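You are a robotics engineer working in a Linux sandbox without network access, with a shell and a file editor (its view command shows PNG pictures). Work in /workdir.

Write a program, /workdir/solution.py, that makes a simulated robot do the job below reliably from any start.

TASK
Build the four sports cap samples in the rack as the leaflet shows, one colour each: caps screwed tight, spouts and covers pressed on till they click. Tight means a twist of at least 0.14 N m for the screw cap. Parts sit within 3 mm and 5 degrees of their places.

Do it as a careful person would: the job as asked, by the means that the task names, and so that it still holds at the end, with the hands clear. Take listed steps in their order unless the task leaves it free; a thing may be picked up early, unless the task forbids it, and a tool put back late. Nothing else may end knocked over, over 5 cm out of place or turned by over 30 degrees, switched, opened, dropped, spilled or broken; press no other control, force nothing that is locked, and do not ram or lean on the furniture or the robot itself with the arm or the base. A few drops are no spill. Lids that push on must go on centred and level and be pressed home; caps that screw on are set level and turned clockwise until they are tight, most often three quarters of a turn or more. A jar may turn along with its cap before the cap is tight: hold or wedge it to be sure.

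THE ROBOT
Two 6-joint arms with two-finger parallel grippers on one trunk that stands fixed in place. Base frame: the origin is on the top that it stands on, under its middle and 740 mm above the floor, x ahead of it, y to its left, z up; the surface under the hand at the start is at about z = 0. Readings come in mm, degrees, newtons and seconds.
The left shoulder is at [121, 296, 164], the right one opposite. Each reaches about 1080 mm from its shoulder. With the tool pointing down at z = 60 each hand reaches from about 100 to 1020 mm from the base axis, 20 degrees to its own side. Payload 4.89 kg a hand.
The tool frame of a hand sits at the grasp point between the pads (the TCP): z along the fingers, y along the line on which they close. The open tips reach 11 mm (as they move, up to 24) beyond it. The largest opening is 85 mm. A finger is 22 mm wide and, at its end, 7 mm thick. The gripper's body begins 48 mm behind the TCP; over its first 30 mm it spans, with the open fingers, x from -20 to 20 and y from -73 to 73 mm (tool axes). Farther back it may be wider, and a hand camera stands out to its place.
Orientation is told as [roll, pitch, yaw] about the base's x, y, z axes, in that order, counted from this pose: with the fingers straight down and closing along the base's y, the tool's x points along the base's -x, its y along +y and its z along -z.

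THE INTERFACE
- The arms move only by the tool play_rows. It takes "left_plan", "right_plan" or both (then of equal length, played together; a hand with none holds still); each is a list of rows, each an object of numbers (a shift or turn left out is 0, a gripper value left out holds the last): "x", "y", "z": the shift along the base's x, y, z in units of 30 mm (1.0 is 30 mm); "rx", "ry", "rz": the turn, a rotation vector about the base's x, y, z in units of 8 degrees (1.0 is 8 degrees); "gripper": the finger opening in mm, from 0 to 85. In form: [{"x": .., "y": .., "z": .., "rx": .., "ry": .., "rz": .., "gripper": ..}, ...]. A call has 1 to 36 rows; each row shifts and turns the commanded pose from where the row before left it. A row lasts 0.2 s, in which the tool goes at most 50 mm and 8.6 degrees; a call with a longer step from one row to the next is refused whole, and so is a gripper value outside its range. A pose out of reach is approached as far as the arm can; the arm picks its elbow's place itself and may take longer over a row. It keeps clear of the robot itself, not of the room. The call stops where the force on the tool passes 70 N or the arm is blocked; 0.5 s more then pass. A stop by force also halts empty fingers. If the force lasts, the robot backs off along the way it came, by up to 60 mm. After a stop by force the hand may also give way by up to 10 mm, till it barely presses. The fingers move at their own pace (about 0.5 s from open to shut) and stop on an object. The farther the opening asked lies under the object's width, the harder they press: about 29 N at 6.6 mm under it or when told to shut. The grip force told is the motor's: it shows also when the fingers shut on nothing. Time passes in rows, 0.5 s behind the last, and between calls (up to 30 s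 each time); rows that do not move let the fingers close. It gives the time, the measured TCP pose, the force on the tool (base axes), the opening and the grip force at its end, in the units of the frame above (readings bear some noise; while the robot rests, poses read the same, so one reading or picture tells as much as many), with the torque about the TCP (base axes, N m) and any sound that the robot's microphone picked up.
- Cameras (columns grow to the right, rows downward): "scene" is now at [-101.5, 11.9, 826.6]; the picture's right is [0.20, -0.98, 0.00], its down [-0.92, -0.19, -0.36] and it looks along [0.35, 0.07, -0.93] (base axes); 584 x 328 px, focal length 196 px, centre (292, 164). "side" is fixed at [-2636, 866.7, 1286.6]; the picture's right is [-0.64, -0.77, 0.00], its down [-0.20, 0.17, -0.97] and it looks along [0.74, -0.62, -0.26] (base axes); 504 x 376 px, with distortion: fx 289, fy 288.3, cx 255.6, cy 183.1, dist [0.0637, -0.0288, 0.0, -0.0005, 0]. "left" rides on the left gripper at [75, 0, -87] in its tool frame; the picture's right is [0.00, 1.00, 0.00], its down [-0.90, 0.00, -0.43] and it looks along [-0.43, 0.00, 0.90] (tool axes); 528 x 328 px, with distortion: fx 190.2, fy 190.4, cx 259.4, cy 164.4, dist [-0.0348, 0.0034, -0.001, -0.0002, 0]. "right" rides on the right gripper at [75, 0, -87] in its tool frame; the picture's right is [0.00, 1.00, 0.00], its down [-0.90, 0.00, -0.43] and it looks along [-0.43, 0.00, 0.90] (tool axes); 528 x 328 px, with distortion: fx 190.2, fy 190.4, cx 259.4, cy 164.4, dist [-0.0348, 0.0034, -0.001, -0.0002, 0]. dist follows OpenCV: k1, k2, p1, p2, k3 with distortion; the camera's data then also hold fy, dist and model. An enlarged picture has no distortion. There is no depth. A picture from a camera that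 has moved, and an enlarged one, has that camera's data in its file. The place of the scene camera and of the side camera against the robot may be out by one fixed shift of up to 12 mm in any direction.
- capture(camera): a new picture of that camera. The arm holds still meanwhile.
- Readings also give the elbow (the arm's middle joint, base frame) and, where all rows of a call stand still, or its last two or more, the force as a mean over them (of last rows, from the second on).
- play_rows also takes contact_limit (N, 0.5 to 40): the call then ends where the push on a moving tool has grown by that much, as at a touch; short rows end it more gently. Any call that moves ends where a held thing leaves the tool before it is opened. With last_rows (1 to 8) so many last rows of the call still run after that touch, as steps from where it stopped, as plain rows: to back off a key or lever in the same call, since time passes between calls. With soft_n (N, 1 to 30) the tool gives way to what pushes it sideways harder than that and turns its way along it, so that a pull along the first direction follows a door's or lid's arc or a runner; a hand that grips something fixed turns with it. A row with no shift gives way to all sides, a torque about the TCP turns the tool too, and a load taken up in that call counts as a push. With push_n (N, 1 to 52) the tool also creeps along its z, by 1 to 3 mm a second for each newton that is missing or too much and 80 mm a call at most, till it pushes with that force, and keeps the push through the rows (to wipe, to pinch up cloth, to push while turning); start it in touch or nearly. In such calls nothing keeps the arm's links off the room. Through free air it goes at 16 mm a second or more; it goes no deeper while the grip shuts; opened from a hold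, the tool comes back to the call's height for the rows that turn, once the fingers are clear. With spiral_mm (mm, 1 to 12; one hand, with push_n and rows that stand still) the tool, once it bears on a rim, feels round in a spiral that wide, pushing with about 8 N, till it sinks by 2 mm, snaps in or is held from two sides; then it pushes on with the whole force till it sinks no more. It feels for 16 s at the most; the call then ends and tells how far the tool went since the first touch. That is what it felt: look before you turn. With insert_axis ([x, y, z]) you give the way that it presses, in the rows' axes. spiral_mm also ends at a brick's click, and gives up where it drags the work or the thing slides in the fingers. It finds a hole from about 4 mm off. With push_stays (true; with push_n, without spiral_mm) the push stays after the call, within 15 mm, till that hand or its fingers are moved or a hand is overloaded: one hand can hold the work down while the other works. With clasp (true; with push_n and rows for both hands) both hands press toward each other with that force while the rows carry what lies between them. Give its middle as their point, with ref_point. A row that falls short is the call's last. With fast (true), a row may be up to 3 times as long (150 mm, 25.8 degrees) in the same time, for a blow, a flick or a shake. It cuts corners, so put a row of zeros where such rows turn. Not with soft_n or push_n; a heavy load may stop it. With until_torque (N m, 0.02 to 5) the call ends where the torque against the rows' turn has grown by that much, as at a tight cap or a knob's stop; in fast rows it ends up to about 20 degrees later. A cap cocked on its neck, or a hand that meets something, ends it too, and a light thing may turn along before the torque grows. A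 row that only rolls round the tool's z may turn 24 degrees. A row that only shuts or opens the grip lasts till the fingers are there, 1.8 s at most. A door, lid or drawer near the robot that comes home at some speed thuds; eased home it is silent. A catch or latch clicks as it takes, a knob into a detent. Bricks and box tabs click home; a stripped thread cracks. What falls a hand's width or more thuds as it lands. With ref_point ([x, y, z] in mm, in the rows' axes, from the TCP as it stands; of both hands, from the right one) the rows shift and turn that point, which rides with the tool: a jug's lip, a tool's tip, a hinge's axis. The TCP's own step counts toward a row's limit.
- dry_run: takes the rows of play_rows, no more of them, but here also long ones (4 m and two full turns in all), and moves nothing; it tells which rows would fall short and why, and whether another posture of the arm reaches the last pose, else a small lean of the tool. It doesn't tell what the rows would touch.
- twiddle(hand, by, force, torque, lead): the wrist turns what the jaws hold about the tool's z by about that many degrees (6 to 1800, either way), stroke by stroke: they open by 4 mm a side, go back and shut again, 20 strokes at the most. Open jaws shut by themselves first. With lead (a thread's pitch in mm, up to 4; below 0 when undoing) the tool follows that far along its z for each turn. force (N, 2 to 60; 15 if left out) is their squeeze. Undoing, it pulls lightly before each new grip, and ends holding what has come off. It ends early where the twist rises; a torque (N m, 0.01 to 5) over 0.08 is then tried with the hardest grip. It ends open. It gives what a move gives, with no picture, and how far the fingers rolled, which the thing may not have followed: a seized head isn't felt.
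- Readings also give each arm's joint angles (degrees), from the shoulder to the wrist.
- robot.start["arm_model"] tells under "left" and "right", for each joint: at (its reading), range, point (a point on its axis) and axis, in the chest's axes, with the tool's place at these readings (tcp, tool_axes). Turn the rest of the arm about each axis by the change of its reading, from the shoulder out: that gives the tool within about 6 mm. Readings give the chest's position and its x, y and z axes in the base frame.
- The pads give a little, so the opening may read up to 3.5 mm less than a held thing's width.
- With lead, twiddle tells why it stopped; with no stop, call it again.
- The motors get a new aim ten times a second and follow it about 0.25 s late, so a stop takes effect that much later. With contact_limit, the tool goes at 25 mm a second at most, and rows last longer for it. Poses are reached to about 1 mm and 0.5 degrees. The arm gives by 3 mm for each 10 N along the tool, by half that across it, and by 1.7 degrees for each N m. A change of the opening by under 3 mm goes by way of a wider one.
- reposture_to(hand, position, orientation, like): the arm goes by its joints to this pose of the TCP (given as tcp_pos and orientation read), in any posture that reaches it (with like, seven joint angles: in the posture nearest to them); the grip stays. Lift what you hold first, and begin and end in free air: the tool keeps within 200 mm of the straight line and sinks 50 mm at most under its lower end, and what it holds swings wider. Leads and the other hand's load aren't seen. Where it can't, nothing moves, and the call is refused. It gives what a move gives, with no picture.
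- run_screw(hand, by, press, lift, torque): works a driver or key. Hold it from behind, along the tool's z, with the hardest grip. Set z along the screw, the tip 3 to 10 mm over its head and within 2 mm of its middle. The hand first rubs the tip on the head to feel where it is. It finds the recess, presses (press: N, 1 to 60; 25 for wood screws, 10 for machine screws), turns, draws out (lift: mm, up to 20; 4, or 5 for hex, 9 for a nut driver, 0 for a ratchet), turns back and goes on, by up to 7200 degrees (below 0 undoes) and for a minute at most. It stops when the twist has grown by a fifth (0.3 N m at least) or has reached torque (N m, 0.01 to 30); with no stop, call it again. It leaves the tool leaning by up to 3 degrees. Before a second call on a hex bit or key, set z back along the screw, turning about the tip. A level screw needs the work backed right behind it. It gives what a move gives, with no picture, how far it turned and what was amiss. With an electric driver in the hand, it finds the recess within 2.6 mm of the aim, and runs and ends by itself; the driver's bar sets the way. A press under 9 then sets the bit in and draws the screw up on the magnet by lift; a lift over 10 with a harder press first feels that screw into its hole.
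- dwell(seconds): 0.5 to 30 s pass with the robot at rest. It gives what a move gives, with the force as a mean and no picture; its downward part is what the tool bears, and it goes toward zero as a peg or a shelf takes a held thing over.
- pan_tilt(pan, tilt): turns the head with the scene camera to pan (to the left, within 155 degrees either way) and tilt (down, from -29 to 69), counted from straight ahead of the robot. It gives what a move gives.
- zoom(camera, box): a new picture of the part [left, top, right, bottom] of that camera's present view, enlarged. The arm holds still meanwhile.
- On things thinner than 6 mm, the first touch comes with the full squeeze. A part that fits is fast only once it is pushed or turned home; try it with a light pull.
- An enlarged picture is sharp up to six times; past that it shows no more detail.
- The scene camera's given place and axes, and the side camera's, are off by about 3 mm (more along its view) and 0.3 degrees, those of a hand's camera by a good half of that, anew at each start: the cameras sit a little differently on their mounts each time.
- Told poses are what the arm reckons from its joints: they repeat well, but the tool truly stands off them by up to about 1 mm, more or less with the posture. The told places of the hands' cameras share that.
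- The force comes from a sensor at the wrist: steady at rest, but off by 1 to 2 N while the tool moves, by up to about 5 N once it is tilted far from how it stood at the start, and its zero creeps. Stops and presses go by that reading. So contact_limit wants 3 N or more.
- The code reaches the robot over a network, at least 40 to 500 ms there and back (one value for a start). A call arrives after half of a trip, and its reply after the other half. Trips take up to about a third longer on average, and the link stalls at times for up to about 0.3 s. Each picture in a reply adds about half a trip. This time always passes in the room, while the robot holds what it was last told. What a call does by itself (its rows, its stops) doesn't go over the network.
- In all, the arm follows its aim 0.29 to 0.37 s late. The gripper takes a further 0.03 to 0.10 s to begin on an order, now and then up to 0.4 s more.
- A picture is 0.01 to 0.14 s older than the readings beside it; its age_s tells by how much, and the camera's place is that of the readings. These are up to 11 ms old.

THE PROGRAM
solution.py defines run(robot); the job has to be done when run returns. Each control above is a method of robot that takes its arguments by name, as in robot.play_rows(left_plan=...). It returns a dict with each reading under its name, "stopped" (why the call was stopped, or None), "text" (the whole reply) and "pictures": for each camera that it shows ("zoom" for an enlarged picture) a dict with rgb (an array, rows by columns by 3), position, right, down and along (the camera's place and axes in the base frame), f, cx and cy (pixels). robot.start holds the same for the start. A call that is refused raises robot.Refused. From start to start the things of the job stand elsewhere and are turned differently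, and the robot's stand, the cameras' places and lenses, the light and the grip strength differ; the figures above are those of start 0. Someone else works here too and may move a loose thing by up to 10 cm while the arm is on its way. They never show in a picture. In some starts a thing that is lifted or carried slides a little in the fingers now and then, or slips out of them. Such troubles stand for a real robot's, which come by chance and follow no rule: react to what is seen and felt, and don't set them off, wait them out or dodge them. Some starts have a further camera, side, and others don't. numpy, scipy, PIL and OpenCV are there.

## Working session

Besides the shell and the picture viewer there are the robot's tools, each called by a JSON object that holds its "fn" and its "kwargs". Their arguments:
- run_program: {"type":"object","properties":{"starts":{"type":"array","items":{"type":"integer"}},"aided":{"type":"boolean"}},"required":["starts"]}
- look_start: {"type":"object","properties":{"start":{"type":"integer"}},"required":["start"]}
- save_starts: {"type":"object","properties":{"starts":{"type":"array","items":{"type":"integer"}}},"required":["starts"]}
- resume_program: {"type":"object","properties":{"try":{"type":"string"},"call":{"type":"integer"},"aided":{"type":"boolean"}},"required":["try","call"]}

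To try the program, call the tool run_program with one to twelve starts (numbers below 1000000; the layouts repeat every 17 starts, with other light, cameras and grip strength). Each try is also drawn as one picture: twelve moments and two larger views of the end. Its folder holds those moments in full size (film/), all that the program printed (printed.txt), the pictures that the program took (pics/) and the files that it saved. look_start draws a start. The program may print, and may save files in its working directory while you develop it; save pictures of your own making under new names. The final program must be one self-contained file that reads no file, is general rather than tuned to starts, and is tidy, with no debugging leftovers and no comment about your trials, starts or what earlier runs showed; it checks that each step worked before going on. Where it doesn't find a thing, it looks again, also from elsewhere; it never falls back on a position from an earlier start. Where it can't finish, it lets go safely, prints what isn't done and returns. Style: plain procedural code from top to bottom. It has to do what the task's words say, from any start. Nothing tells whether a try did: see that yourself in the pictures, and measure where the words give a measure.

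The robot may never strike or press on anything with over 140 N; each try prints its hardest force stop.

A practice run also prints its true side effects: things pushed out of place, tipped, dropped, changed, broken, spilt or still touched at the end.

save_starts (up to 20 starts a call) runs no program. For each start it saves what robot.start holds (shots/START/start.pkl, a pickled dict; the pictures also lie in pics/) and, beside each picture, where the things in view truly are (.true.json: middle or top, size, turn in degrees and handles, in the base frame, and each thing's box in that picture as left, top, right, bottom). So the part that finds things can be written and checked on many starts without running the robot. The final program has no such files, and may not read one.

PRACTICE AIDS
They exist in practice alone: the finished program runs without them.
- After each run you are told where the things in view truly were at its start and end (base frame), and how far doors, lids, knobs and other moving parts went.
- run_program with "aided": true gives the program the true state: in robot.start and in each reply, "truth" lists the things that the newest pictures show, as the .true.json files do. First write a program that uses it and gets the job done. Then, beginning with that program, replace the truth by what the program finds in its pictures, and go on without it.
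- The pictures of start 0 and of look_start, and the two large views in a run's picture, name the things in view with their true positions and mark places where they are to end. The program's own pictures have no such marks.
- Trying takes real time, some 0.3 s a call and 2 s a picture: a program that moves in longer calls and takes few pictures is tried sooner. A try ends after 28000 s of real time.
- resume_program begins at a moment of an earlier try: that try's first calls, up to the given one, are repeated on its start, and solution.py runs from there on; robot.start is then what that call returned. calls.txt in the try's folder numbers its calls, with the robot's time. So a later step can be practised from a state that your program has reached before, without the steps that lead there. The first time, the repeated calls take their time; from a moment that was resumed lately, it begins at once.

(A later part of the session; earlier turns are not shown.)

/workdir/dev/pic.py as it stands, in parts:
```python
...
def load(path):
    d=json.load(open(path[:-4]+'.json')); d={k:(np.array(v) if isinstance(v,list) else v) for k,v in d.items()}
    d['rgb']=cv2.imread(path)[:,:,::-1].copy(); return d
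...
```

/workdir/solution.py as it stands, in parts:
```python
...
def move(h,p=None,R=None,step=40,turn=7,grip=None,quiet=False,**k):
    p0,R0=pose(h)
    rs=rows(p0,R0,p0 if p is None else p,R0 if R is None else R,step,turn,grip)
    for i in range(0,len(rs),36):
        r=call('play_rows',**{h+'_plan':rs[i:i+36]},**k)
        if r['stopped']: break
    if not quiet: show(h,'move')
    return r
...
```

View /workdir/pics/a.png

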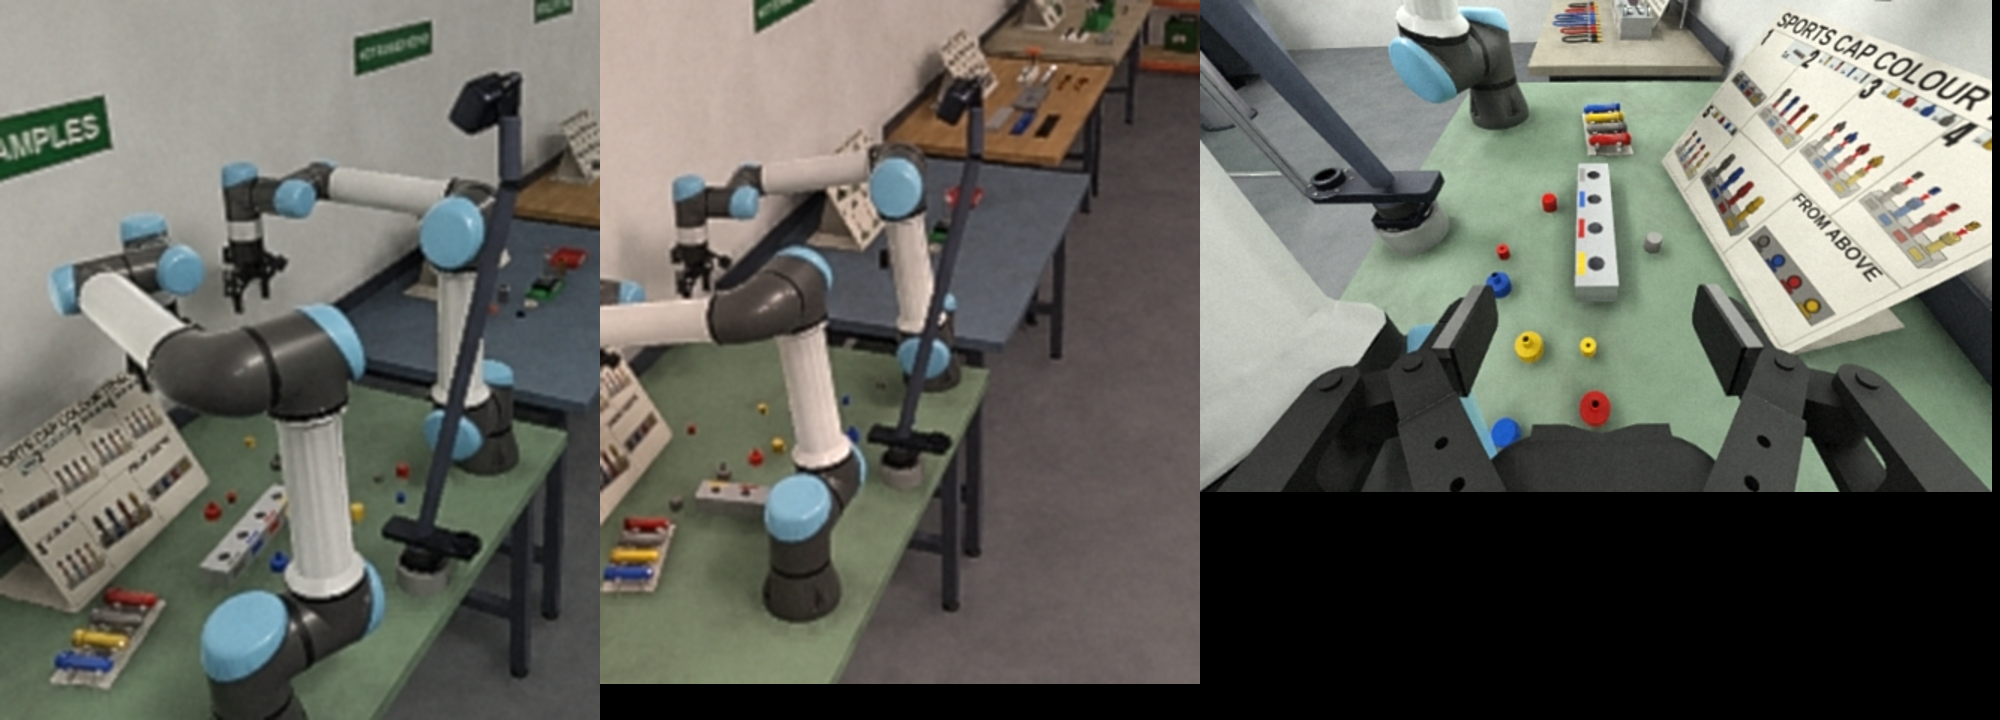

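```bash
mkdir -p /workdir/src; cd /workdir
cat > src/10_arm.py <<'E'
# ---------------------------------------------------------------- arm geometry

def rot(axis, degrees):
    return Rotation.from_rotvec(np.radians(degrees) * unit(axis)).as_matrix()


def unit(v):
    v = np.asarray(v, float)
    return v / np.maximum(np.linalg.norm(v, axis=-1, keepdims=True), 1e-9)


def heading(degrees):
    return np.array([np.cos(np.radians(degrees)), np.sin(np.radians(degrees)), 0.0])


def azimuth(v):
    return float(np.degrees(np.arctan2(v[1], v[0])))


def tool_axes(yaw, tilt=0.0, rolled=False):
    """Fingers down, then leaned by tilt toward the heading yaw; rolled puts the camera on that side."""
    return rot(UP, yaw) @ rot([0, 1, 0], -tilt) @ rot(UP, 180.0 * rolled) @ FINGERS_DOWN


def forward(hand, joints):
    """Joint centres and tool pose for rows of six joint angles. The left arm mirrors the right one."""
    a = np.radians(np.atleast_2d(joints)).T
    u = np.stack([np.cos(a[0]), np.sin(a[0]), 0 * a[0]], 1)
    v = np.cross(UP, u)

    def in_plane(angle):
        return np.sin(angle)[:, None] * u + np.cos(angle)[:, None] * UP

    pitch = a[1] + a[2] - a[3] + np.pi / 2
    f = {"base": ARM_BASE + 0 * u, "v": v, "w": in_plane(pitch)}
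    f["shoulder"] = f["base"] + 138 * v
    f["elbow_out"] = f["shoulder"] + 425 * in_plane(a[1])
    f["elbow"] = f["elbow_out"] - 131 * v
    f["wrist1"] = f["elbow"] + 392 * in_plane(a[1] + a[2])
    f["wrist2"] = f["wrist1"] + 127 * v
    f["wrist3"] = f["wrist2"] + 100 * f["w"]
    f["z"] = in_plane(pitch + np.pi / 2) * np.sin(a[4])[:, None] + v * np.cos(a[4])[:, None]
    f["x"] = -f["w"] * np.cos(a[5])[:, None] - np.cross(f["z"], f["w"]) * np.sin(a[5])[:, None]
    f["tcp"] = f["wrist3"] + 242 * f["z"]
    f = {name: value * MIRROR[hand] for name, value in f.items()}
    f["axes"] = np.stack([f["x"], np.cross(f["z"], f["x"]), f["z"]], 2)
    return f


def inverse(hand, tcp, axes, wrist):
    """Joint angles for tool poses, with the wrist bent to one side (+1) or the other (-1); nan if out of reach."""
    axes = np.reshape(axes, (-1, 3, 3))
    centre = np.atleast_2d(tcp) * MIRROR[hand] - 242 * axes[:, :, 2] * MIRROR[hand] - ARM_BASE
    z = axes[:, :, 2] * MIRROR[hand] + 0 * centre
    x = axes[:, :, 0] * MIRROR[hand] + 0 * centre
    with np.errstate(invalid="ignore", divide="ignore"):
        pan = np.arctan2(centre[:, 1], centre[:, 0]) - np.arcsin(134 / np.hypot(centre[:, 0], centre[:, 1]))
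        u = np.stack([np.cos(pan), np.sin(pan), 0 * pan], 1)
        v = np.cross(UP, u)
        bend = wrist * np.arccos(np.clip((z * v).sum(1), -1, 1))
        w = np.cross((z - v * np.cos(bend)[:, None]) / np.sin(bend)[:, None], v)
        out, high = ((centre - 100 * w) * u).sum(1), (centre - 100 * w)[:, 2]
        elbow = np.arccos((out ** 2 + high ** 2 - 425 ** 2 - 392 ** 2) / (2 * 425 * 392))
        lift = np.arctan2(out, high) - np.arctan2(392 * np.sin(elbow), 425 + 392 * np.cos(elbow))
        pitch = lift + elbow + np.pi / 2 - np.arctan2((w * u).sum(1), w[:, 2])
        roll = np.arctan2(-(np.cross(z, w) * x).sum(1), -(w * x).sum(1))
        middle = (JOINT_LOW + JOINT_HIGH) / 2
        return (np.degrees(np.stack([pan, lift, elbow, pitch, bend, roll], 1)) - middle + 180) % 360 - 180 + middle


def finger_reach(opening):
    """How far the finger tips stand beyond the TCP."""
    return 24.3 - 13 * (min(max(opening, 0), 85) / 85) ** 2.6


def hand_capsules(opening):
    """The gripper as (end, end, radius) in tool axes."""
    y, z = opening / 2, finger_reach(opening)
    knuckle = -63 - 0.3 * opening
    parts = [((0, -24, -85), (0, 24, -85), 22), ((0, 0, -68), (0, 0, -68), 21),
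             ((81, 0, -100), (81, 0, -100), 19), ((45, 0, -118), (62, 0, -110), 9),
             ((-42, 0, -97), (-42, 0, -108), 19)]
    for side in (-1, 1):
        parts.append(((0, side * (y + 25), z - 48), (0, side * 62, knuckle), 11))
        parts.append(((0, side * (y + 12), z - 44), (0, side * (y + 12), z - 44), 13))
        for x in (-1, 1):
            parts.append(((5 * x, side * (y + 6), z - 6), (5 * x, side * (y + 6), z - 36), 6.5))
            parts.append(((12 * x, side * (y + 8), z - 58), (12 * x, side * 14, -78), 7))
    return parts


def link_capsules(f):
    """The arm's links as (end, end, radius), from the column to the gripper's body."""
    return [(f["base"] - 140 * UP, f["base"] + 20 * UP, 62),
            (f["shoulder"] - 100 * f["v"], f["shoulder"] + 20 * f["v"], 60),
            (f["shoulder"], f["elbow_out"], 50),
            (f["elbow"] + 10 * f["v"], f["elbow"] + 140 * f["v"], 57),
            (f["elbow"], f["wrist1"], 40),
            (f["wrist1"] - 20 * f["v"], f["wrist1"] + 120 * f["v"], 40),
            (f["wrist2"] - 10 * f["w"], f["wrist2"] + 110 * f["w"], 40),
            (f["wrist3"] - 20 * f["z"], f["tcp"] - 178 * f["z"], 40),
            (f["tcp"] - 160 * f["z"], f["tcp"] - 118 * f["z"], 40)]


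def arm_capsules(hand, joints, opening):
    """Links and gripper of one arm in one posture, in the base frame."""
    f = forward(hand, joints)
    tcp, axes = f["tcp"][0], f["axes"][0]
    return ([(a[0], b[0], r) for a, b, r in link_capsules(f)]
            + [(tcp + axes @ a, tcp + axes @ b, r) for a, b, r in hand_capsules(opening)])


def beads(capsules):
    """Capsules as strings of spheres: centres, radii and the capsule that each one belongs to."""
    centres, radii, owner = [], [], []
    for i, (a, b, r) in enumerate(capsules):
        a, b = np.asarray(a, float), np.asarray(b, float)
        length = np.nanmax(np.r_[np.linalg.norm(np.atleast_2d(b - a), axis=1), 0])
        for t in np.linspace(0, 1, int(np.ceil(length / (1.1 * r))) + 1):
            centres.append(a + t * (b - a))
            radii.append(r)
            owner.append(i)
    return np.stack(centres, -2), np.array(radii, float), np.array(owner)


def capsule_gaps(points, capsules):
    """Distance from each point to each capsule's surface."""
    a, b, r = (np.array(column, np.float32) for column in zip(*capsules))
    p = points.reshape(-1, 3).astype(np.float32)
    d = b - a
    dd = (d * d).sum(1) + 1e-6
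    along = p @ d.T - (a * d).sum(1)
    t = np.clip(along / dd, 0, 1)
    square = (p * p).sum(1)[:, None] - 2 * (p @ a.T) + (a * a).sum(1) - t * (2 * along - t * dd)
    return (np.sqrt(np.maximum(square, 0)) - r).reshape(points.shape[:-1] + (len(r),))


def box_gap(points, box):
    centre, axes, half = box
    d = np.abs((points - centre) @ axes) - half
    return np.linalg.norm(np.maximum(d, 0), axis=-1) + np.minimum(d.max(-1), 0)


def clearance(hand, joints, opening, scene, load=()):
    """The least room, in mm, that the arm and its load have in each posture; below 0 it may not stand there."""
    joints = np.atleast_2d(joints)
    room = np.full(len(joints), -99.0)
    with np.errstate(invalid="ignore"):
        valid = ((joints > JOINT_LOW + 3) & (joints < JOINT_HIGH - 3)).all(1) & (np.abs(joints[:, 4]) > WRIST_BEND)
    for first in range(0, valid.sum(), 150):
        rows = np.flatnonzero(valid)[first:first + 150]
        f = forward(hand, joints[rows])
        links = link_capsules(f)
        link_centres, link_radii, link_owner = beads(links[1:])
        local, hand_radii, _ = beads(hand_capsules(opening) + list(load))
        centres = np.concatenate([link_centres, f["tcp"][:, None] + local @ f["axes"].transpose(0, 2, 1)], 1)
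        radii = np.r_[link_radii, hand_radii]
        owner = np.r_[link_owner + 1, np.full(len(hand_radii), len(links))]
        is_link = owner < len(links) - 1

        gap = np.minimum(centres[..., 2], capsule_gaps(centres, scene["capsules"]).min(-1))
        for box in scene["boxes"]:
            gap = np.minimum(gap, box_gap(centres, box))
        gap = gap - radii - 6 * is_link
        if scene["arm"]:
            other = capsule_gaps(centres, scene["arm"])
            gap = np.minimum(gap, other[..., :len(links) - 1].min(-1) - radii - ARM_MARGIN)
            gap = np.minimum(gap, other[..., len(links) - 1:].min(-1) - radii - ARM_MARGIN * is_link)

        # The controller refuses postures that bring the wrist or the hand near the arm's own shoulder.
        outer = owner >= 5
        own = np.full((len(rows), outer.sum()), 999.0)
        for a, b, r in links[:3]:
            d = (b - a)[:, None]
            rel = centres[:, outer] - a[:, None]
            t = np.clip((rel * d).sum(2) / (d * d).sum(2), 0, 1)
            own = np.minimum(own, np.linalg.norm(rel - t[..., None] * d, axis=2) - r)
        own = (own - radii[outer] - np.where(is_link[outer], 43, 36)).min(1)
        room[rows] = np.where(own < 0, np.minimum(own, gap.min(1)), np.minimum(gap.min(1), 16 + 2 * own))
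    return room
E
cat > dev/consts_tmp.py <<'E'
import numpy as np, cv2
from scipy.spatial.transform import Rotation
UP=np.array([0,0,1.]); FINGERS_DOWN=np.diag([-1.,1,-1]); ARM_BASE=np.array([60,-420,164.])
MIRROR={'left':np.array([1,-1,1.]),'right':np.ones(3)}
JOINT_LOW=np.array([-170,-95,2,-66,-170,-175.]); JOINT_HIGH=np.array([170,112,164,273,170,175.])
WRIST_BEND=12; ARM_MARGIN=35
MAST=[((0,0,0),(0,0,50),55),((-100,0,110),(40,0,110),35),((0,0,120),(-150,0,740),25),((-130,0,740),(-110,0,840),60)]
E
cat > dev/feas.py <<'E'
exec(open('dev/consts_tmp.py').read()); exec(open('src/10_arm.py').read())
import json,glob,time,sys
for q,ql in (([66.2,8.8,100.9,99.5,100.9,-10.2],[-59.6,-19.1,97.8,78.8,90,-59.5]),([67.2,19.5,89.9,83.3,84.9,82.1],[-59.6,-19.1,97.8,78.8,90,-59.5])):
    print(clearance('right',q,85,dict(capsules=MAST[:1],boxes=[],arm=arm_capsules('left',ql,85))))
for i in range(17):
    T={}
    for f in glob.glob(f'shots/{i}/pics/*.true.json'):
        for t in json.load(open(f))['things']: T[(t['name'],tuple(t['centre']))]=t
    T=list(T.values()); g=lambda n:[t for t in T if t['name']==n]
    rk=g('sample rack')[0]; c=np.array(rk['centre']); Rr=rot(UP,rk['yaw'])
    boxes=[(c,Rr,np.array([135,28,21.]))]
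    lf=(g('leaflet') or [dict(centre=[630,100,133],yaw=-90)])[0]; Rl=rot(UP,lf['yaw']+90)
    boxes.append((np.array(lf['centre'])*[1,1,0]+Rl@[-96+67+45,0,133-23],Rl@rot([0,1,0],27),np.array([50,210,150.])))
    pc=np.mean([t['centre'] for t in g('preform')],0); 
    if g('preform cradle'): pc=np.array(g('preform cradle')[0]['centre'])
    boxes.append((pc*[1,1,0]+[0,0,12],rot(UP,g('preform')[0]['yaw']),np.array([100,50,12.])))
    caps=MAST+[(np.array(t['centre'])*[1,1,0],np.array(t['centre']),t['size'][0]/2+3) for t in T if t['name'] in('spout','dust cover','screw cap')]
    holes=[c*[1,1,0]+Rr@[x,0,0] for x in (-99,-33,33,99)]
    out=[];t0=time.time()
    for k,H in enumerate(holes):
        nb=[(h+[0,0,40],h+[0,0,100],18) for j,h in enumerate(holes) if j!=k]
        res={}
        for hold,scr in (('left','right'),('right','left')):
            yaws=np.arange(0,360,15.)
            qs=inverse(scr,H+[0,0,111],np.array([tool_axes(y) for y in yaws]),1)
            if np.isnan(qs).all(): continue
            ok=clearance(scr,qs,44,dict(capsules=caps+nb,boxes=boxes,arm=[]))>3
            if ok.sum()<5: continue
            links=arm_capsules(scr,qs[0],44)[:9]
            for wr in (1,-1):
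                cand=[(y,t,r) for y in np.arange(0,360,10.) for t in (82,76,70,62) for r in (0,1)]
                A=np.array([tool_axes(*x) for x in cand]); P=H+[0,0,62]-12*A[:,:,2]
                q=inverse(hold,P,A,wr); sc=dict(capsules=caps+nb,boxes=boxes,arm=links+[(H+[0,0,900],H+[0,0,900],1)])
                rm=np.minimum(clearance(hold,q,36,sc),clearance(hold,inverse(hold,P-45*A[:,:,2],A,wr),36,sc))
                best=0;n=0
                for j in np.argsort(-rm)[:25]:
                    if rm[j]<2: break
                    good=clearance(scr,qs,44,dict(capsules=caps+nb,boxes=boxes,arm=arm_capsules(hold,q[j],23)))>3
                    run=max(len(s) for s in ''.join('01'[int(x)] for x in np.r_[good,good]).split('0'))
                    best=max(best,min(run,24)*15); n+=run>=5
                if n: res[hold[0]+'+-'[wr<0]]=f'{n}/{best}'
        out.append(' '.join(f'{a}{b}' for a,b in res.items()) or 'NONE')
    print(i,rk['centre'][:2],rk['yaw'],' | '.join(out),round(time.time()-t0))
E
python3 dev/feas.py
```

```text
[9.92269897]
[-34.77822113]
0 [118.0, 186.0] -13.0 l-5/210 | NONE | NONE | l+9/345 r+18/345 r-16/345 1
1 [195.0, 134.0] -17.0 NONE | r-4/345 | l+1/165 r-7/330 | l+15/330 l-2/330 r+12/345 r-13/345 1
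2 [255.0, 128.0] 100.0 l+2/135 r+9/165 r-16/345 | l+6/345 r+4/330 | l+6/345 r+6/345 | r+4/345 1
3 [359.0, 180.0] -111.0 l+23/345 l-2/345 | NONE | l-4/345 | l-5/345 r+11/345 r-17/345 1
4 [300.0, 0.0] -90.0 l+14/345 l-7/345 | l+2/345 | NONE | l+1/135 r+16/345 r-6/345 1
5 [287.0, 176.0] 84.0 l+1/135 r+7/165 r-23/345 | l-1/135 | NONE | l+1/120 1
6 [413.0, 169.0] 88.0 l+7/345 l-3/135 r+7/345 r-21/345 | l-3/165 r+1/75 | l-2/165 | l+25/330 l-3/330 1
7 [243.0, 203.0] 7.0 r-8/345 | r+2/345 r-8/345 | r+3/345 r-6/345 | l+14/345 r+8/345 r-5/165 1
8 [371.0, 213.0] -37.0 r-5/345 | l+8/345 r-6/345 | l+8/345 l-2/345 r-6/345 | l+4/345 r+2/135 r-14/345 1
9 [310.0, 13.0] -90.0 l+11/345 l-7/345 | l+2/345 | NONE | l+2/135 r+21/345 r-11/345 1
10 [285.0, 13.0] 86.0 l+8/330 r+23/330 r-6/330 | NONE | NONE | l+16/345 l-7/345 r+3/135 1
11 [263.0, 267.0] 3.0 NONE | r+2/135 r-3/165 | r-4/165 | l+2/135 r+9/345 r-4/165 1
12 [140.0, 130.0] 170.0 l+18/345 l-1/135 r+22/165 r-16/330 | r+1/135 r-8/345 | NONE | l-1/165 1
13 [238.0, 121.0] -180.0 l+14/345 l-2/345 r+13/345 r-11/345 | l+4/345 l-2/345 r+4/345 r-8/345 | r+6/345 r-12/345 | l+3/240 r+2/345 r-5/345 1
14 [227.0, 65.0] -91.0 l+13/240 r+13/345 | l+7/240 r+4/165 | l+7/345 r+7/345 | l+11/345 r+15/345 r-9/345 1
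15 [352.0, 39.0] -83.0 l+12/345 l-6/345 | l+2/345 | NONE | l+1/135 r+18/345 r-12/345 1
16 [352.0, 42.0] -180.0 l+17/345 l-6/345 r+7/345 r-7/345 | l+9/345 l-8/345 r+5/345 r-10/345 | l+5/345 l-8/345 r+3/165 r-8/345 | l+3/345 l-7/345 r+2/345 r-17/345 1
```

```bash
cd /workdir
cat > src/20_motion.py <<'E'
# ---------------------------------------------------------------- moving the arms

class Trouble(Exception):
    """A step did not go as planned."""


def order(name, **arguments):
    """Call the robot and keep its newest readings."""
    reply = getattr(state["robot"], name)(**arguments)
    if "left_tcp_pos" in reply:
        state["readings"] = reply
    return reply


def reading(hand, name):
    return np.array(state["readings"][f"{hand}_{name}"], float)


def joints_of(hand):
    return np.delete(reading(hand, "joint angles"), 2)


def opening_of(hand):
    return float(reading(hand, "opening"))


def pose_of(hand):
    turn = Rotation.from_euler("xyz", reading(hand, "orientation"), degrees=True).as_matrix()
    return reading(hand, "tcp_pos"), turn @ FINGERS_DOWN


def aim_of(hand):
    """The commanded pose, from which the next row starts."""
    return state["aim"].get(hand) or pose_of(hand)


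def other(hand):
    return "left" if hand == "right" else "right"


def turn_between(axes_from, axes_to):
    return np.degrees(Rotation.from_matrix(axes_to @ axes_from.T).as_rotvec())


def follow(hand, poses, grip=None, **options):
    """Play one row for each pose. Gives the reason why the arm stopped early, or None."""
    rows, last = [], aim_of(hand)
    for pose in poses:
        step = np.r_[(pose[0] - last[0]) / 30, turn_between(last[1], pose[1]) / 8]
        rows.append(dict(zip(("x", "y", "z", "rx", "ry", "rz"), map(float, step))))
        last = pose
    if grip is not None:
        rows[0]["gripper"] = float(grip)
    for first in range(0, len(rows), 36):
        reply = order("play_rows", **{f"{hand}_plan": rows[first:first + 36]}, **options)
        state["sounds"] += str(reply.get("sound", ""))
        stop = reply["stopped"] or next((key for key in reply if "out of reach" in key), None)
        if stop:
            state["aim"][hand] = None
            return stop
    state["aim"][hand] = None if "push_n" in options else last
    return None


def line(start, tcp, axes, step=30.0, turn=7.0):
    """Evenly spaced poses along a straight move."""
    shift, twist = tcp - start[0], turn_between(start[1], axes)
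    count = max(1, int(np.ceil(max(np.linalg.norm(shift) / step, np.linalg.norm(twist) / turn))))
    return [(start[0] + shift * t, Rotation.from_rotvec(twist * t, degrees=True).as_matrix() @ start[1])
            for t in np.arange(1, count + 1) / count]


def slide(hand, tcp, axes=None, step=30.0, rest=0, **options):
    """A straight move, then some rows at rest. Gives the reason why the arm stopped early, or None."""
    start = aim_of(hand)
    poses = line(start, np.asarray(tcp, float), start[1] if axes is None else axes, step)
    return follow(hand, poses + poses[-1:] * rest, **options)


def must(stop):
    if stop:
        raise Trouble(stop)


def settle_at(hand, tcp, axes):
    """Go to a nearby pose and trim away what the joints' friction leaves over."""
    must(slide(hand, tcp, axes, step=10, rest=2))
    for _ in range(2):
        at, turned = pose_of(hand)
        if np.linalg.norm((tcp - at)[:2]) < 0.5:
            break
        aim = aim_of(hand)
        twist = Rotation.from_rotvec(0.5 * turn_between(turned, axes), degrees=True).as_matrix()
        must(slide(hand, aim[0] + 0.7 * (tcp - at), twist @ aim[1], rest=2))


def set_grip(hand, opening):
    order("play_rows", **{f"{hand}_plan": [{"gripper": float(opening)}]})
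    return opening_of(hand)


def between(a, b, step=2.5):
    count = max(1, int(np.ceil(np.abs((b - a) * JOINT_SWEEP).max() / step)))
    return a + (b - a) * (np.arange(1, count + 1) / count)[:, None]


def find_path(hand, start, goal, opening, scene, load):
    """Corners of a clear joint path: two random trees grown toward each other, then pulled straight."""
    need = min(12.0, clearance(hand, np.array([start, goal]), opening, scene, load).min() - 1.5)
    crossing = start[4] * goal[4] < 0

    def free_part(a, b):
        points = between(a, b)
        good = clearance(hand, points, opening, scene, load) >= need
        if not crossing:
            good &= np.abs(points[:, 4]) > min(WRIST_BEND, abs(start[4]) - 1)
        return points[:len(points) if good.all() else int(np.argmin(good))], good.all()

    def is_free(a, b):
        return free_part(a, b)[1]

    def grow(tree, target):
        nodes, parents = tree
        near = int(np.argmin(np.linalg.norm((np.array(nodes) - target) * JOINT_SWEEP, axis=1)))
        points, arrived = free_part(nodes[near], target)
        for point in list(points[7:-3:8]) + [target] * int(arrived):
            nodes.append(point)
            parents.append(near)
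            near = len(nodes) - 1
        return arrived

    def branch(tree):
        path, i = [], len(tree[0]) - 1
        while i >= 0:
            path.append(tree[0][i])
            i = tree[1][i]
        return path

    if is_free(start, goal):
        return [start, goal]
    random = np.random.default_rng(1)
    trees = [([start], [-1]), ([goal], [-1])]
    for attempt in range(1200):
        mine, theirs = trees[attempt % 2], trees[1 - attempt % 2]
        target = start + (goal - start) * random.uniform() + random.normal(size=6) * (12 + attempt / 12)
        target[1:3] -= random.uniform(0, 25, 2)
        size = len(mine[0])
        grow(mine, np.clip(target, JOINT_LOW + 5, JOINT_HIGH - 5))
        if len(mine[0]) > size and grow(theirs, mine[0][-1]):
            break
    else:
        raise Trouble(f"no clear way for the {hand} arm")
    path = branch(trees[0])[::-1] + branch(trees[1])[1:]
    corners, i = [start], 0
    while i < len(path) - 1:
        i = next((j for j in range(len(path) - 1, i + 1, -1) if is_free(path[i], path[j])), i + 1)
        corners.append(path[i])
    return corners


def travel(hand, goal, grip=None):
    """Move an arm to a posture along a clear path."""
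    start = joints_of(hand)
    opening = opening_of(hand) if grip is None else max(grip, opening_of(hand))
    corners = find_path(hand, start, goal, opening, scene_for(hand), state["load"][hand])
    points = []
    for a, b in zip(corners, corners[1:]):
        f = forward(hand, between(a, b, 1.0))
        shift = np.linalg.norm(np.diff(f["tcp"], axis=0), axis=1).max(initial=0)
        twist = np.linalg.norm(np.diff(f["axes"], axis=0), axis=(1, 2)).max(initial=0) * 40.6
        count = int(np.ceil(len(f["tcp"]) * max(shift / 36, twist / 7, 0.16)))
        points += [a + (b - a) * t for t in np.arange(1, count + 1) / count] + [b]
    poses = []
    for i, point in enumerate(points):
        f = forward(hand, point)
        pose = f["tcp"][0], f["axes"][0]
        before = points[i - 1] if i else start
        if start[4] * goal[4] < 0 and (min(abs(point[4]), abs(before[4])) < WRIST_BEND - 3):
            # Rows cannot steer the wrist through its stretched posture; the joints are moved directly there.
            if poses:
                must(follow(hand, poses, grip))
                poses = []
            if abs(point[4]) >= WRIST_BEND - 3:
                angles = Rotation.from_matrix(pose[1] @ FINGERS_DOWN).as_euler("xyz", degrees=True)
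                state["aim"][hand] = None
                try:
                    must(order("reposture_to", hand=hand, position=pose[0].tolist(), orientation=angles.tolist(),
                               like=np.insert(point, 2, 0.0).tolist())["stopped"])
                except state["robot"].Refused as refusal:
                    raise Trouble(str(refusal))
        else:
            poses += line(poses[-1] if poses else aim_of(hand), *pose, step=45, turn=8.2)
    must(follow(hand, poses + poses[-1:], grip))
    if np.abs(joints_of(hand) - goal).max() > 6:
        raise Trouble(f"the {hand} arm is not in the planned posture")
E
python3 - <<'E'
s=open('/workdir/src/10_arm.py').read()
s=s.replace(".all(1) & (np.abs(joints[:, 4]) > WRIST_BEND)",".all(1)")
s=s.replace("""        middle = (JOINT_LOW""","""        bend[np.abs(bend) < np.radians(WRIST_BEND + 1)] = np.nan
        middle = (JOINT_LOW""")
open('/workdir/src/10_arm.py','w').write(s)
E
cat >> dev/consts_tmp.py <<'E'
JOINT_SWEEP=np.array([1,1,1,.6,.6,.3])
state=dict(aim={},sounds='',load={'left':[],'right':[]})
E
cat > dev/tmp_help.py <<'E'
def scene_for(hand):
    Rl=rot(UP,10)
    return dict(capsules=MAST+[((300,33,0),(300,33,112),17)],boxes=[(np.array([300,0,21.]),np.eye(3),np.array([28,135,21.])),(np.array([580,8,0])+Rl@[-96+67+45,0,133-23],Rl@rot([0,1,0],27),np.array([50,210,150.]))],arm=arm_capsules(other(hand),joints_of(other(hand)),opening_of(other(hand))))
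def show(h,tag=''):
    r=state['readings']; print(tag,r['clock'],r[h+'_tcp_pos'],r[h+'_orientation'],'F',r[h+'_ft_force'],'T',r[h+'_ft_torque'],'o',r[h+'_opening'],r[h+'_grasp_force'],(r['stopped'] or '')[:90],{k:v for k,v in r.items() if not k.startswith(('left_','right_','chest','head','left joints','right joints','stopped')) and k not in('text','pictures','truth','clock','arm_model')} or '')
def st(h='right'):
    r=order('capture',camera=h); state['truth']=r['truth']; print('     ',[(t['name'][:5],t['centre'],t['yaw'],t['tilt']) for t in r['truth'] if np.hypot(t['centre'][0]-300,t['centre'][1]-20)<30])
def begin(robot): state['robot']=robot; state['readings']=robot.start
E
cat > dev/e10.py <<'E'
def run(robot):
    begin(robot)
    H=np.array([300.5,34.5,0]); h='right'
    set_grip(h,45); state['aim'][h]=None
    must(slide(h,H+[0,0,111],tool_axes(-90))); must(slide(h,H+[0,0,111],tool_axes(60)))
    cand=[(y,t,r) for y in np.arange(0,360,10.) for t in (76,70) for r in (0,1)]
    A=np.array([tool_axes(*x) for x in cand]); P=H+[0,0,62]-12*A[:,:,2]
    sc=scene_for('left'); sc['capsules']=MAST
    q=inverse('left',P-50*A[:,:,2],A,-1); rm=np.minimum(clearance('left',q,40,sc),clearance('left',inverse('left',P,A,-1),40,sc))
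    i=np.argmax(rm); print(cand[i],rm[i],q[i])
    travel('left',q[i],40); show('left','pre')
    print(slide('left',P[i],contact_limit=8)); set_grip('left',0); show('left','hold')
    qs=inverse(h,H+[0,0,111],np.array([tool_axes(y) for y in np.arange(-100,160,10)]),1)
    sc=scene_for(h); sc['capsules']=MAST; print(clearance(h,qs,45,sc).round())
    set_grip(h,0); show(h,'grip'); st()
    p,R=aim_of(h)
    for a in (5,10,15,10,0,-10,-20):
        slide(h,p,rot(UP,a)@R); show(h,'undo%d'%a); st()
    for a in (-25,-30,-35,-40,-50):
        slide(h,p,rot(UP,a)@R); show(h,'turn%d'%a); print('    left Tz',reading('left','ft_torque')); st()
E
cat dev/consts_tmp.py src/10_arm.py src/20_motion.py dev/tmp_help.py dev/e10.py > solution.py; tail -1 runs/015_start4/calls.txt
```

```text
103 144.2 s capture
```

{"fn": "resume_program", "kwargs": {"try": "015_start4", "call": 103, "aided": true}}

```text
start 4: the program ran to its end; ended at 189 s after 35 calls; force stops 0; side effects: sc blue preform is still touched; sc blue cap is still touched; picture: runs/018_start4/film.png
truly, at the start (base frame, mm): sample rack middle [300.0, 0.0, 21.0], turned -90.0 degrees; preform middle [334.0, 301.0, 24.0], turned -86.0 degrees; preform middle [326.0, 402.0, 24.0], turned -86.0 degrees; preform middle [338.0, 251.0, 24.0], turned -86.0 degrees; preform middle [330.0, 352.0, 24.0], turned -86.0 degrees; screw cap middle [273.0, -390.0, 17.0], turned 83.0 degrees; spout middle [287.0, -441.0, 9.0], turned 75.0 degrees; dust cover middle [392.0, -36.0, 12.0], turned 179.0 degrees; screw cap middle [162.0, -112.0, 17.0], turned 166.0 degrees; spout middle [106.0, -230.0, 9.0], turned -82.0 degrees; screw cap middle [295.0, -269.0, 17.0], turned -122.0 degrees; dust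 cover middle [220.0, 59.0, 12.0], turned 144.0 degrees; screw cap middle [217.0, -201.0, 17.0], turned 47.0 degrees; spout middle [288.0, -202.0, 9.0], turned 6.0 degrees; dust cover middle [350.0, -326.0, 12.0], turned 66.0 degrees; leaflet middle [580.0, 8.0, 133.0], turned -80.0 degrees
truly, at the end (base frame, mm): sample rack middle [301.0, 1.0, 21.0], turned -90.0 degrees; preform middle [333.0, 302.0, 23.0], turned -86.0 degrees; preform middle [300.0, 35.0, 55.0], turned -9.0 degrees; preform middle [337.0, 252.0, 23.0], turned -86.0 degrees; preform middle [330.0, 353.0, 23.0], turned -86.0 degrees; screw cap middle [273.0, -390.0, 17.0], turned 83.0 degrees; spout middle [287.0, -441.0, 9.0], turned 75.0 degrees; dust cover middle [392.0, -36.0, 12.0], turned 179.0 degrees; screw cap middle [301.0, 35.0, 102.0], turned 177.0 degrees; spout middle [106.0, -230.0, 9.0], turned -82.0 degrees; dust cover middle [204.0, -292.0, 12.0], turned 116.0 degrees; screw cap middle [295.0, -269.0, 17.0], turned -122.0 degrees; dust cover middle [220.0, 59.0, 12.0], turned 144.0 degrees; screw cap middle [217.0, -201.0, 17.0], turned 47.0 degrees; spout middle [288.0, -202.0, 9.0], turned 6.0 degrees; dust cover middle [350.0, -326.0, 12.0], turned 66.0 degrees
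0, 0.1] T [0.2, 0.07, -0.1] o 32.9 25.5  
      [('sampl', [300.0, 1.0, 21.0], -90.0, 0), ('prefo', [301.0, 35.0, 55.0], 33.0, 0), ('screw', [301.0, 35.0, 102.0], -119.0, 0)]
undo10 179.7 [300.9, 35.7, 106.0] [0.8, -0.1, 70.2] F [-2.8, 0.4, -0.1] T [0.11, 0.01, 0.12] o 32.9 25.3  
      [('sampl', [300.0, 1.0, 21.0], -90.0, 0), ('prefo', [301.0, 35.0, 55.0], 32.0, 0), ('screw', [301.0, 35.0, 102.0], -123.0, 0)]
undo0 180.9 [301.0, 35.6, 106.0] [0.7, -0.1, 60.2] F [-2.9, 0.3, 0.1] T [0.06, 0.03, 0.23] o 32.9 25.6  
      [('sampl', [300.0, 1.0, 21.0], -90.0, 0), ('prefo', [301.0, 35.0, 55.0], 32.0, 0), ('screw', [301.0, 35.0, 102.0], -133.0, 0)]
undo-10 182.1 [300.9, 35.6, 105.9] [0.5, -0.2, 50.6] F [-2.6, -0.8, 0.2] T [0.1, 0.04, 0.41] o 32.9 24.9  
      [('sampl', [300.0, 1.0, 21.0], -90.0, 0), ('prefo', [301.0, 35.0, 55.0], 31.0, 0), ('screw', [301.0, 35.0, 102.0], -143.0, 0)]
undo-20 183.3 [300.6, 35.7, 105.9] [0.4, -0.1, 40.3] F [-2.3, -0.8, 0.0] T [0.15, -0.02, 0.29] o 32.9 25.9  
      [('sampl', [300.0, 1.0, 21.0], -90.0, 0), ('prefo', [301.0, 35.0, 55.0], 21.0, 0), ('screw', [301.0, 35.0, 102.0], -153.0, 0)]
turn-25 184.3 [301.0, 35.4, 105.9] [0.6, 0.0, 35.5] F [-3.8, -1.3, 0.5] T [0.15, 0.01, 0.36] o 32.9 24.9  
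    left Tz [-0.3  -0.2  -0.85]
      [('sampl', [300.0, 1.0, 21.0], -90.0, 0), ('prefo', [301.0, 35.0, 55.0], 16.0, 0), ('screw', [301.0, 35.0, 102.0], -158.0, 0)]
turn-30 185.5 [300.9, 35.5, 105.9] [0.5, 0.0, 30.7] F [-2.8, -1.0, -0.4] T [0.23, 0.01, 0.47] o 32.9 25.6  
    left Tz [-0.33 -0.22 -0.92]
      [('sampl', [300.0, 1.0, 21.0], -90.0, 0), ('prefo', [301.0, 35.0, 55.0], 11.0, 0), ('screw', [301.0, 35.0, 102.0], -163.0, 1)]
turn-35 186.5 [300.4, 35.5, 105.9] [0.4, -0.1, 25.6] F [-3.0, -1.2, 0.2] T [0.12, -0.06, 0.46] o 32.9 25.6  
    left Tz [-0.29 -0.22 -0.89]
      [('sampl', [300.0, 1.0, 21.0], -90.0, 0), ('prefo', [300.0, 35.0, 55.0], 6.0, 0), ('screw', [301.0, 35.0, 102.0], -168.0, 0)]
turn-40 187.5 [301.2, 35.2, 105.9] [0.5, -0.1, 20.8] F [-2.9, -1.1, 0.3] T [0.11, -0.06, 0.43] o 32.9 24.9  
    left Tz [-0.28 -0.29 -0.84]
      [('sampl', [301.0, 1.0, 21.0], -90.0, 0), ('prefo', [301.0, 35.0, 55.0], 1.0, 0), ('screw', [301.0, 35.0, 102.0], -173.0, 0)]
turn-50 188.8 [300.6, 35.1, 105.9] [0.5, -0.2, 10.5] F [-1.4, -0.3, -0.3] T [0.04, -0.02, 0.26] o 32.9 25.7  
    left Tz [-0.19 -0.28 -0.74]
      [('sampl', [301.0, 1.0, 21.0], -90.0, 0), ('prefo', [300.0, 35.0, 55.0], -9.0, 0), ('screw', [301.0, 35.0, 102.0], 177.0, 0)]
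```

```bash
cd /workdir; d=$(ls -d runs/* | tail -1); head -24 $d/printed.txt | cut -c1-200; grep -n repost $d/calls.txt
```

```text
(np.float64(330.0), 70, 0) 5.191153768816491 [  58.12480596    3.83684488  143.39929459   34.81016266 -116.29322798
 -169.64003896]
pre 170.2 [250.7, 63.7, 83.1] [0.3, -69.9, -30.2] F [0.3, 3.2, -1.8] T [-0.17, -0.41, -0.46] o 40.0 0.1  
None
hold 173.9 [290.7, 40.3, 65.8] [0.0, -70.0, -29.9] F [-0.4, 1.5, -0.4] T [-0.24, -0.41, -0.48] o 22.8 25.6  
[ 3.  4.  3.  5.  6.  9. 12. 15. 12.  9.  6.  5.  3.  4.  3.  4.  6.  4.
  3.  4.  3.  5.  6.  9. 12. 15.]
grip 175.6 [300.8, 35.6, 105.9] [0.6, -0.2, 59.9] F [-2.8, 2.1, -0.2] T [0.17, 0.14, -0.01] o 32.9 25.4  
      [('sampl', [300.0, 1.0, 21.0], -90.0, 0), ('prefo', [301.0, 35.0, 55.0], 32.0, 0), ('screw', [301.0, 35.0, 102.0], -133.0, 1)]
undo5 176.6 [300.6, 35.7, 106.0] [0.4, -0.2, 64.5] F [-0.5, 2.4, 0.3] T [0.15, 0.14, -0.2] o 32.9 25.4  
      [('sampl', [300.0, 1.0, 21.0], -90.0, 0), ('prefo', [301.0, 35.0, 55.0], 33.0, 0), ('screw', [301.0, 35.0, 102.0], -129.0, 0)]
undo10 177.7 [300.9, 35.6, 106.0] [0.7, -0.2, 69.4] F [-2.9, 2.7, 0.4] T [0.2, 0.07, -0.14] o 32.9 25.7  
      [('sampl', [300.0, 1.0, 21.0], -90.0, 0), ('prefo', [301.0, 35.0, 55.0], 33.0, 0), ('screw', [301.0, 35.0, 102.0], -124.0, 0)]
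undo15 178.7 [300.9, 35.6, 106.1] [0.8, -0.2, 74.7] F [-2.5, 3.0, 0.1] T [0.2, 0.07, -0.1] o 32.9 25.5  
      [('sampl', [300.0, 1.0, 21.0], -90.0, 0), ('prefo', [301.0, 35.0, 55.0], 33.0, 0), ('screw', [301.0, 35.0, 102.0], -119.0, 0)]
undo10 179.7 [300.9, 35.7, 106.0] [0.8, -0.1, 70.2] F [-2.8, 0.4, -0.1] T [0.11, 0.01, 0.12] o 32.9 25.3  
      [('sampl', [300.0, 1.0, 21.0], -90.0, 0), ('prefo', [301.0, 35.0, 55.0], 32.0, 0), ('screw', [301.0, 35.0, 102.0], -123.0, 0)]
undo0 180.9 [301.0, 35.6, 106.0] [0.7, -0.1, 60.2] F [-2.9, 0.3, 0.1] T [0.06, 0.03, 0.23] o 32.9 25.6  
      [('sampl', [300.0, 1.0, 21.0], -90.0, 0), ('prefo', [301.0, 35.0, 55.0], 32.0, 0), ('screw', [301.0, 35.0, 102.0], -133.0, 0)]
undo-10 182.1 [300.9, 35.6, 105.9] [0.5, -0.2, 50.6] F [-2.6, -0.8, 0.2] T [0.1, 0.04, 0.41] o 32.9 24.9  
      [('sampl', [300.0, 1.0, 21.0], -90.0, 0), ('prefo', [301.0, 35.0, 55.0], 31.0, 0), ('screw', [301.0, 35.0, 102.0], -143.0, 0)]
undo-20 183.3 [300.6, 35.7, 105.9] [0.4, -0.1, 40.3] F [-2.3, -0.8, 0.0] T [0.15, -0.02, 0.29] o 32.9 25.9  
      [('sampl', [300.0, 1.0, 21.0], -90.0, 0), ('prefo', [301.0, 35.0, 55.0], 21.0, 0), ('screw', [301.0, 35.0, 102.0], -153.0, 0)]
turn-25 184.3 [301.0, 35.4, 105.9] [0.6, 0.0, 35.5] F [-3.8, -1.3, 0.5] T [0.15, 0.01, 0.36] o 32.9 24.9  
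108:108 160.6 s reposture_to
```

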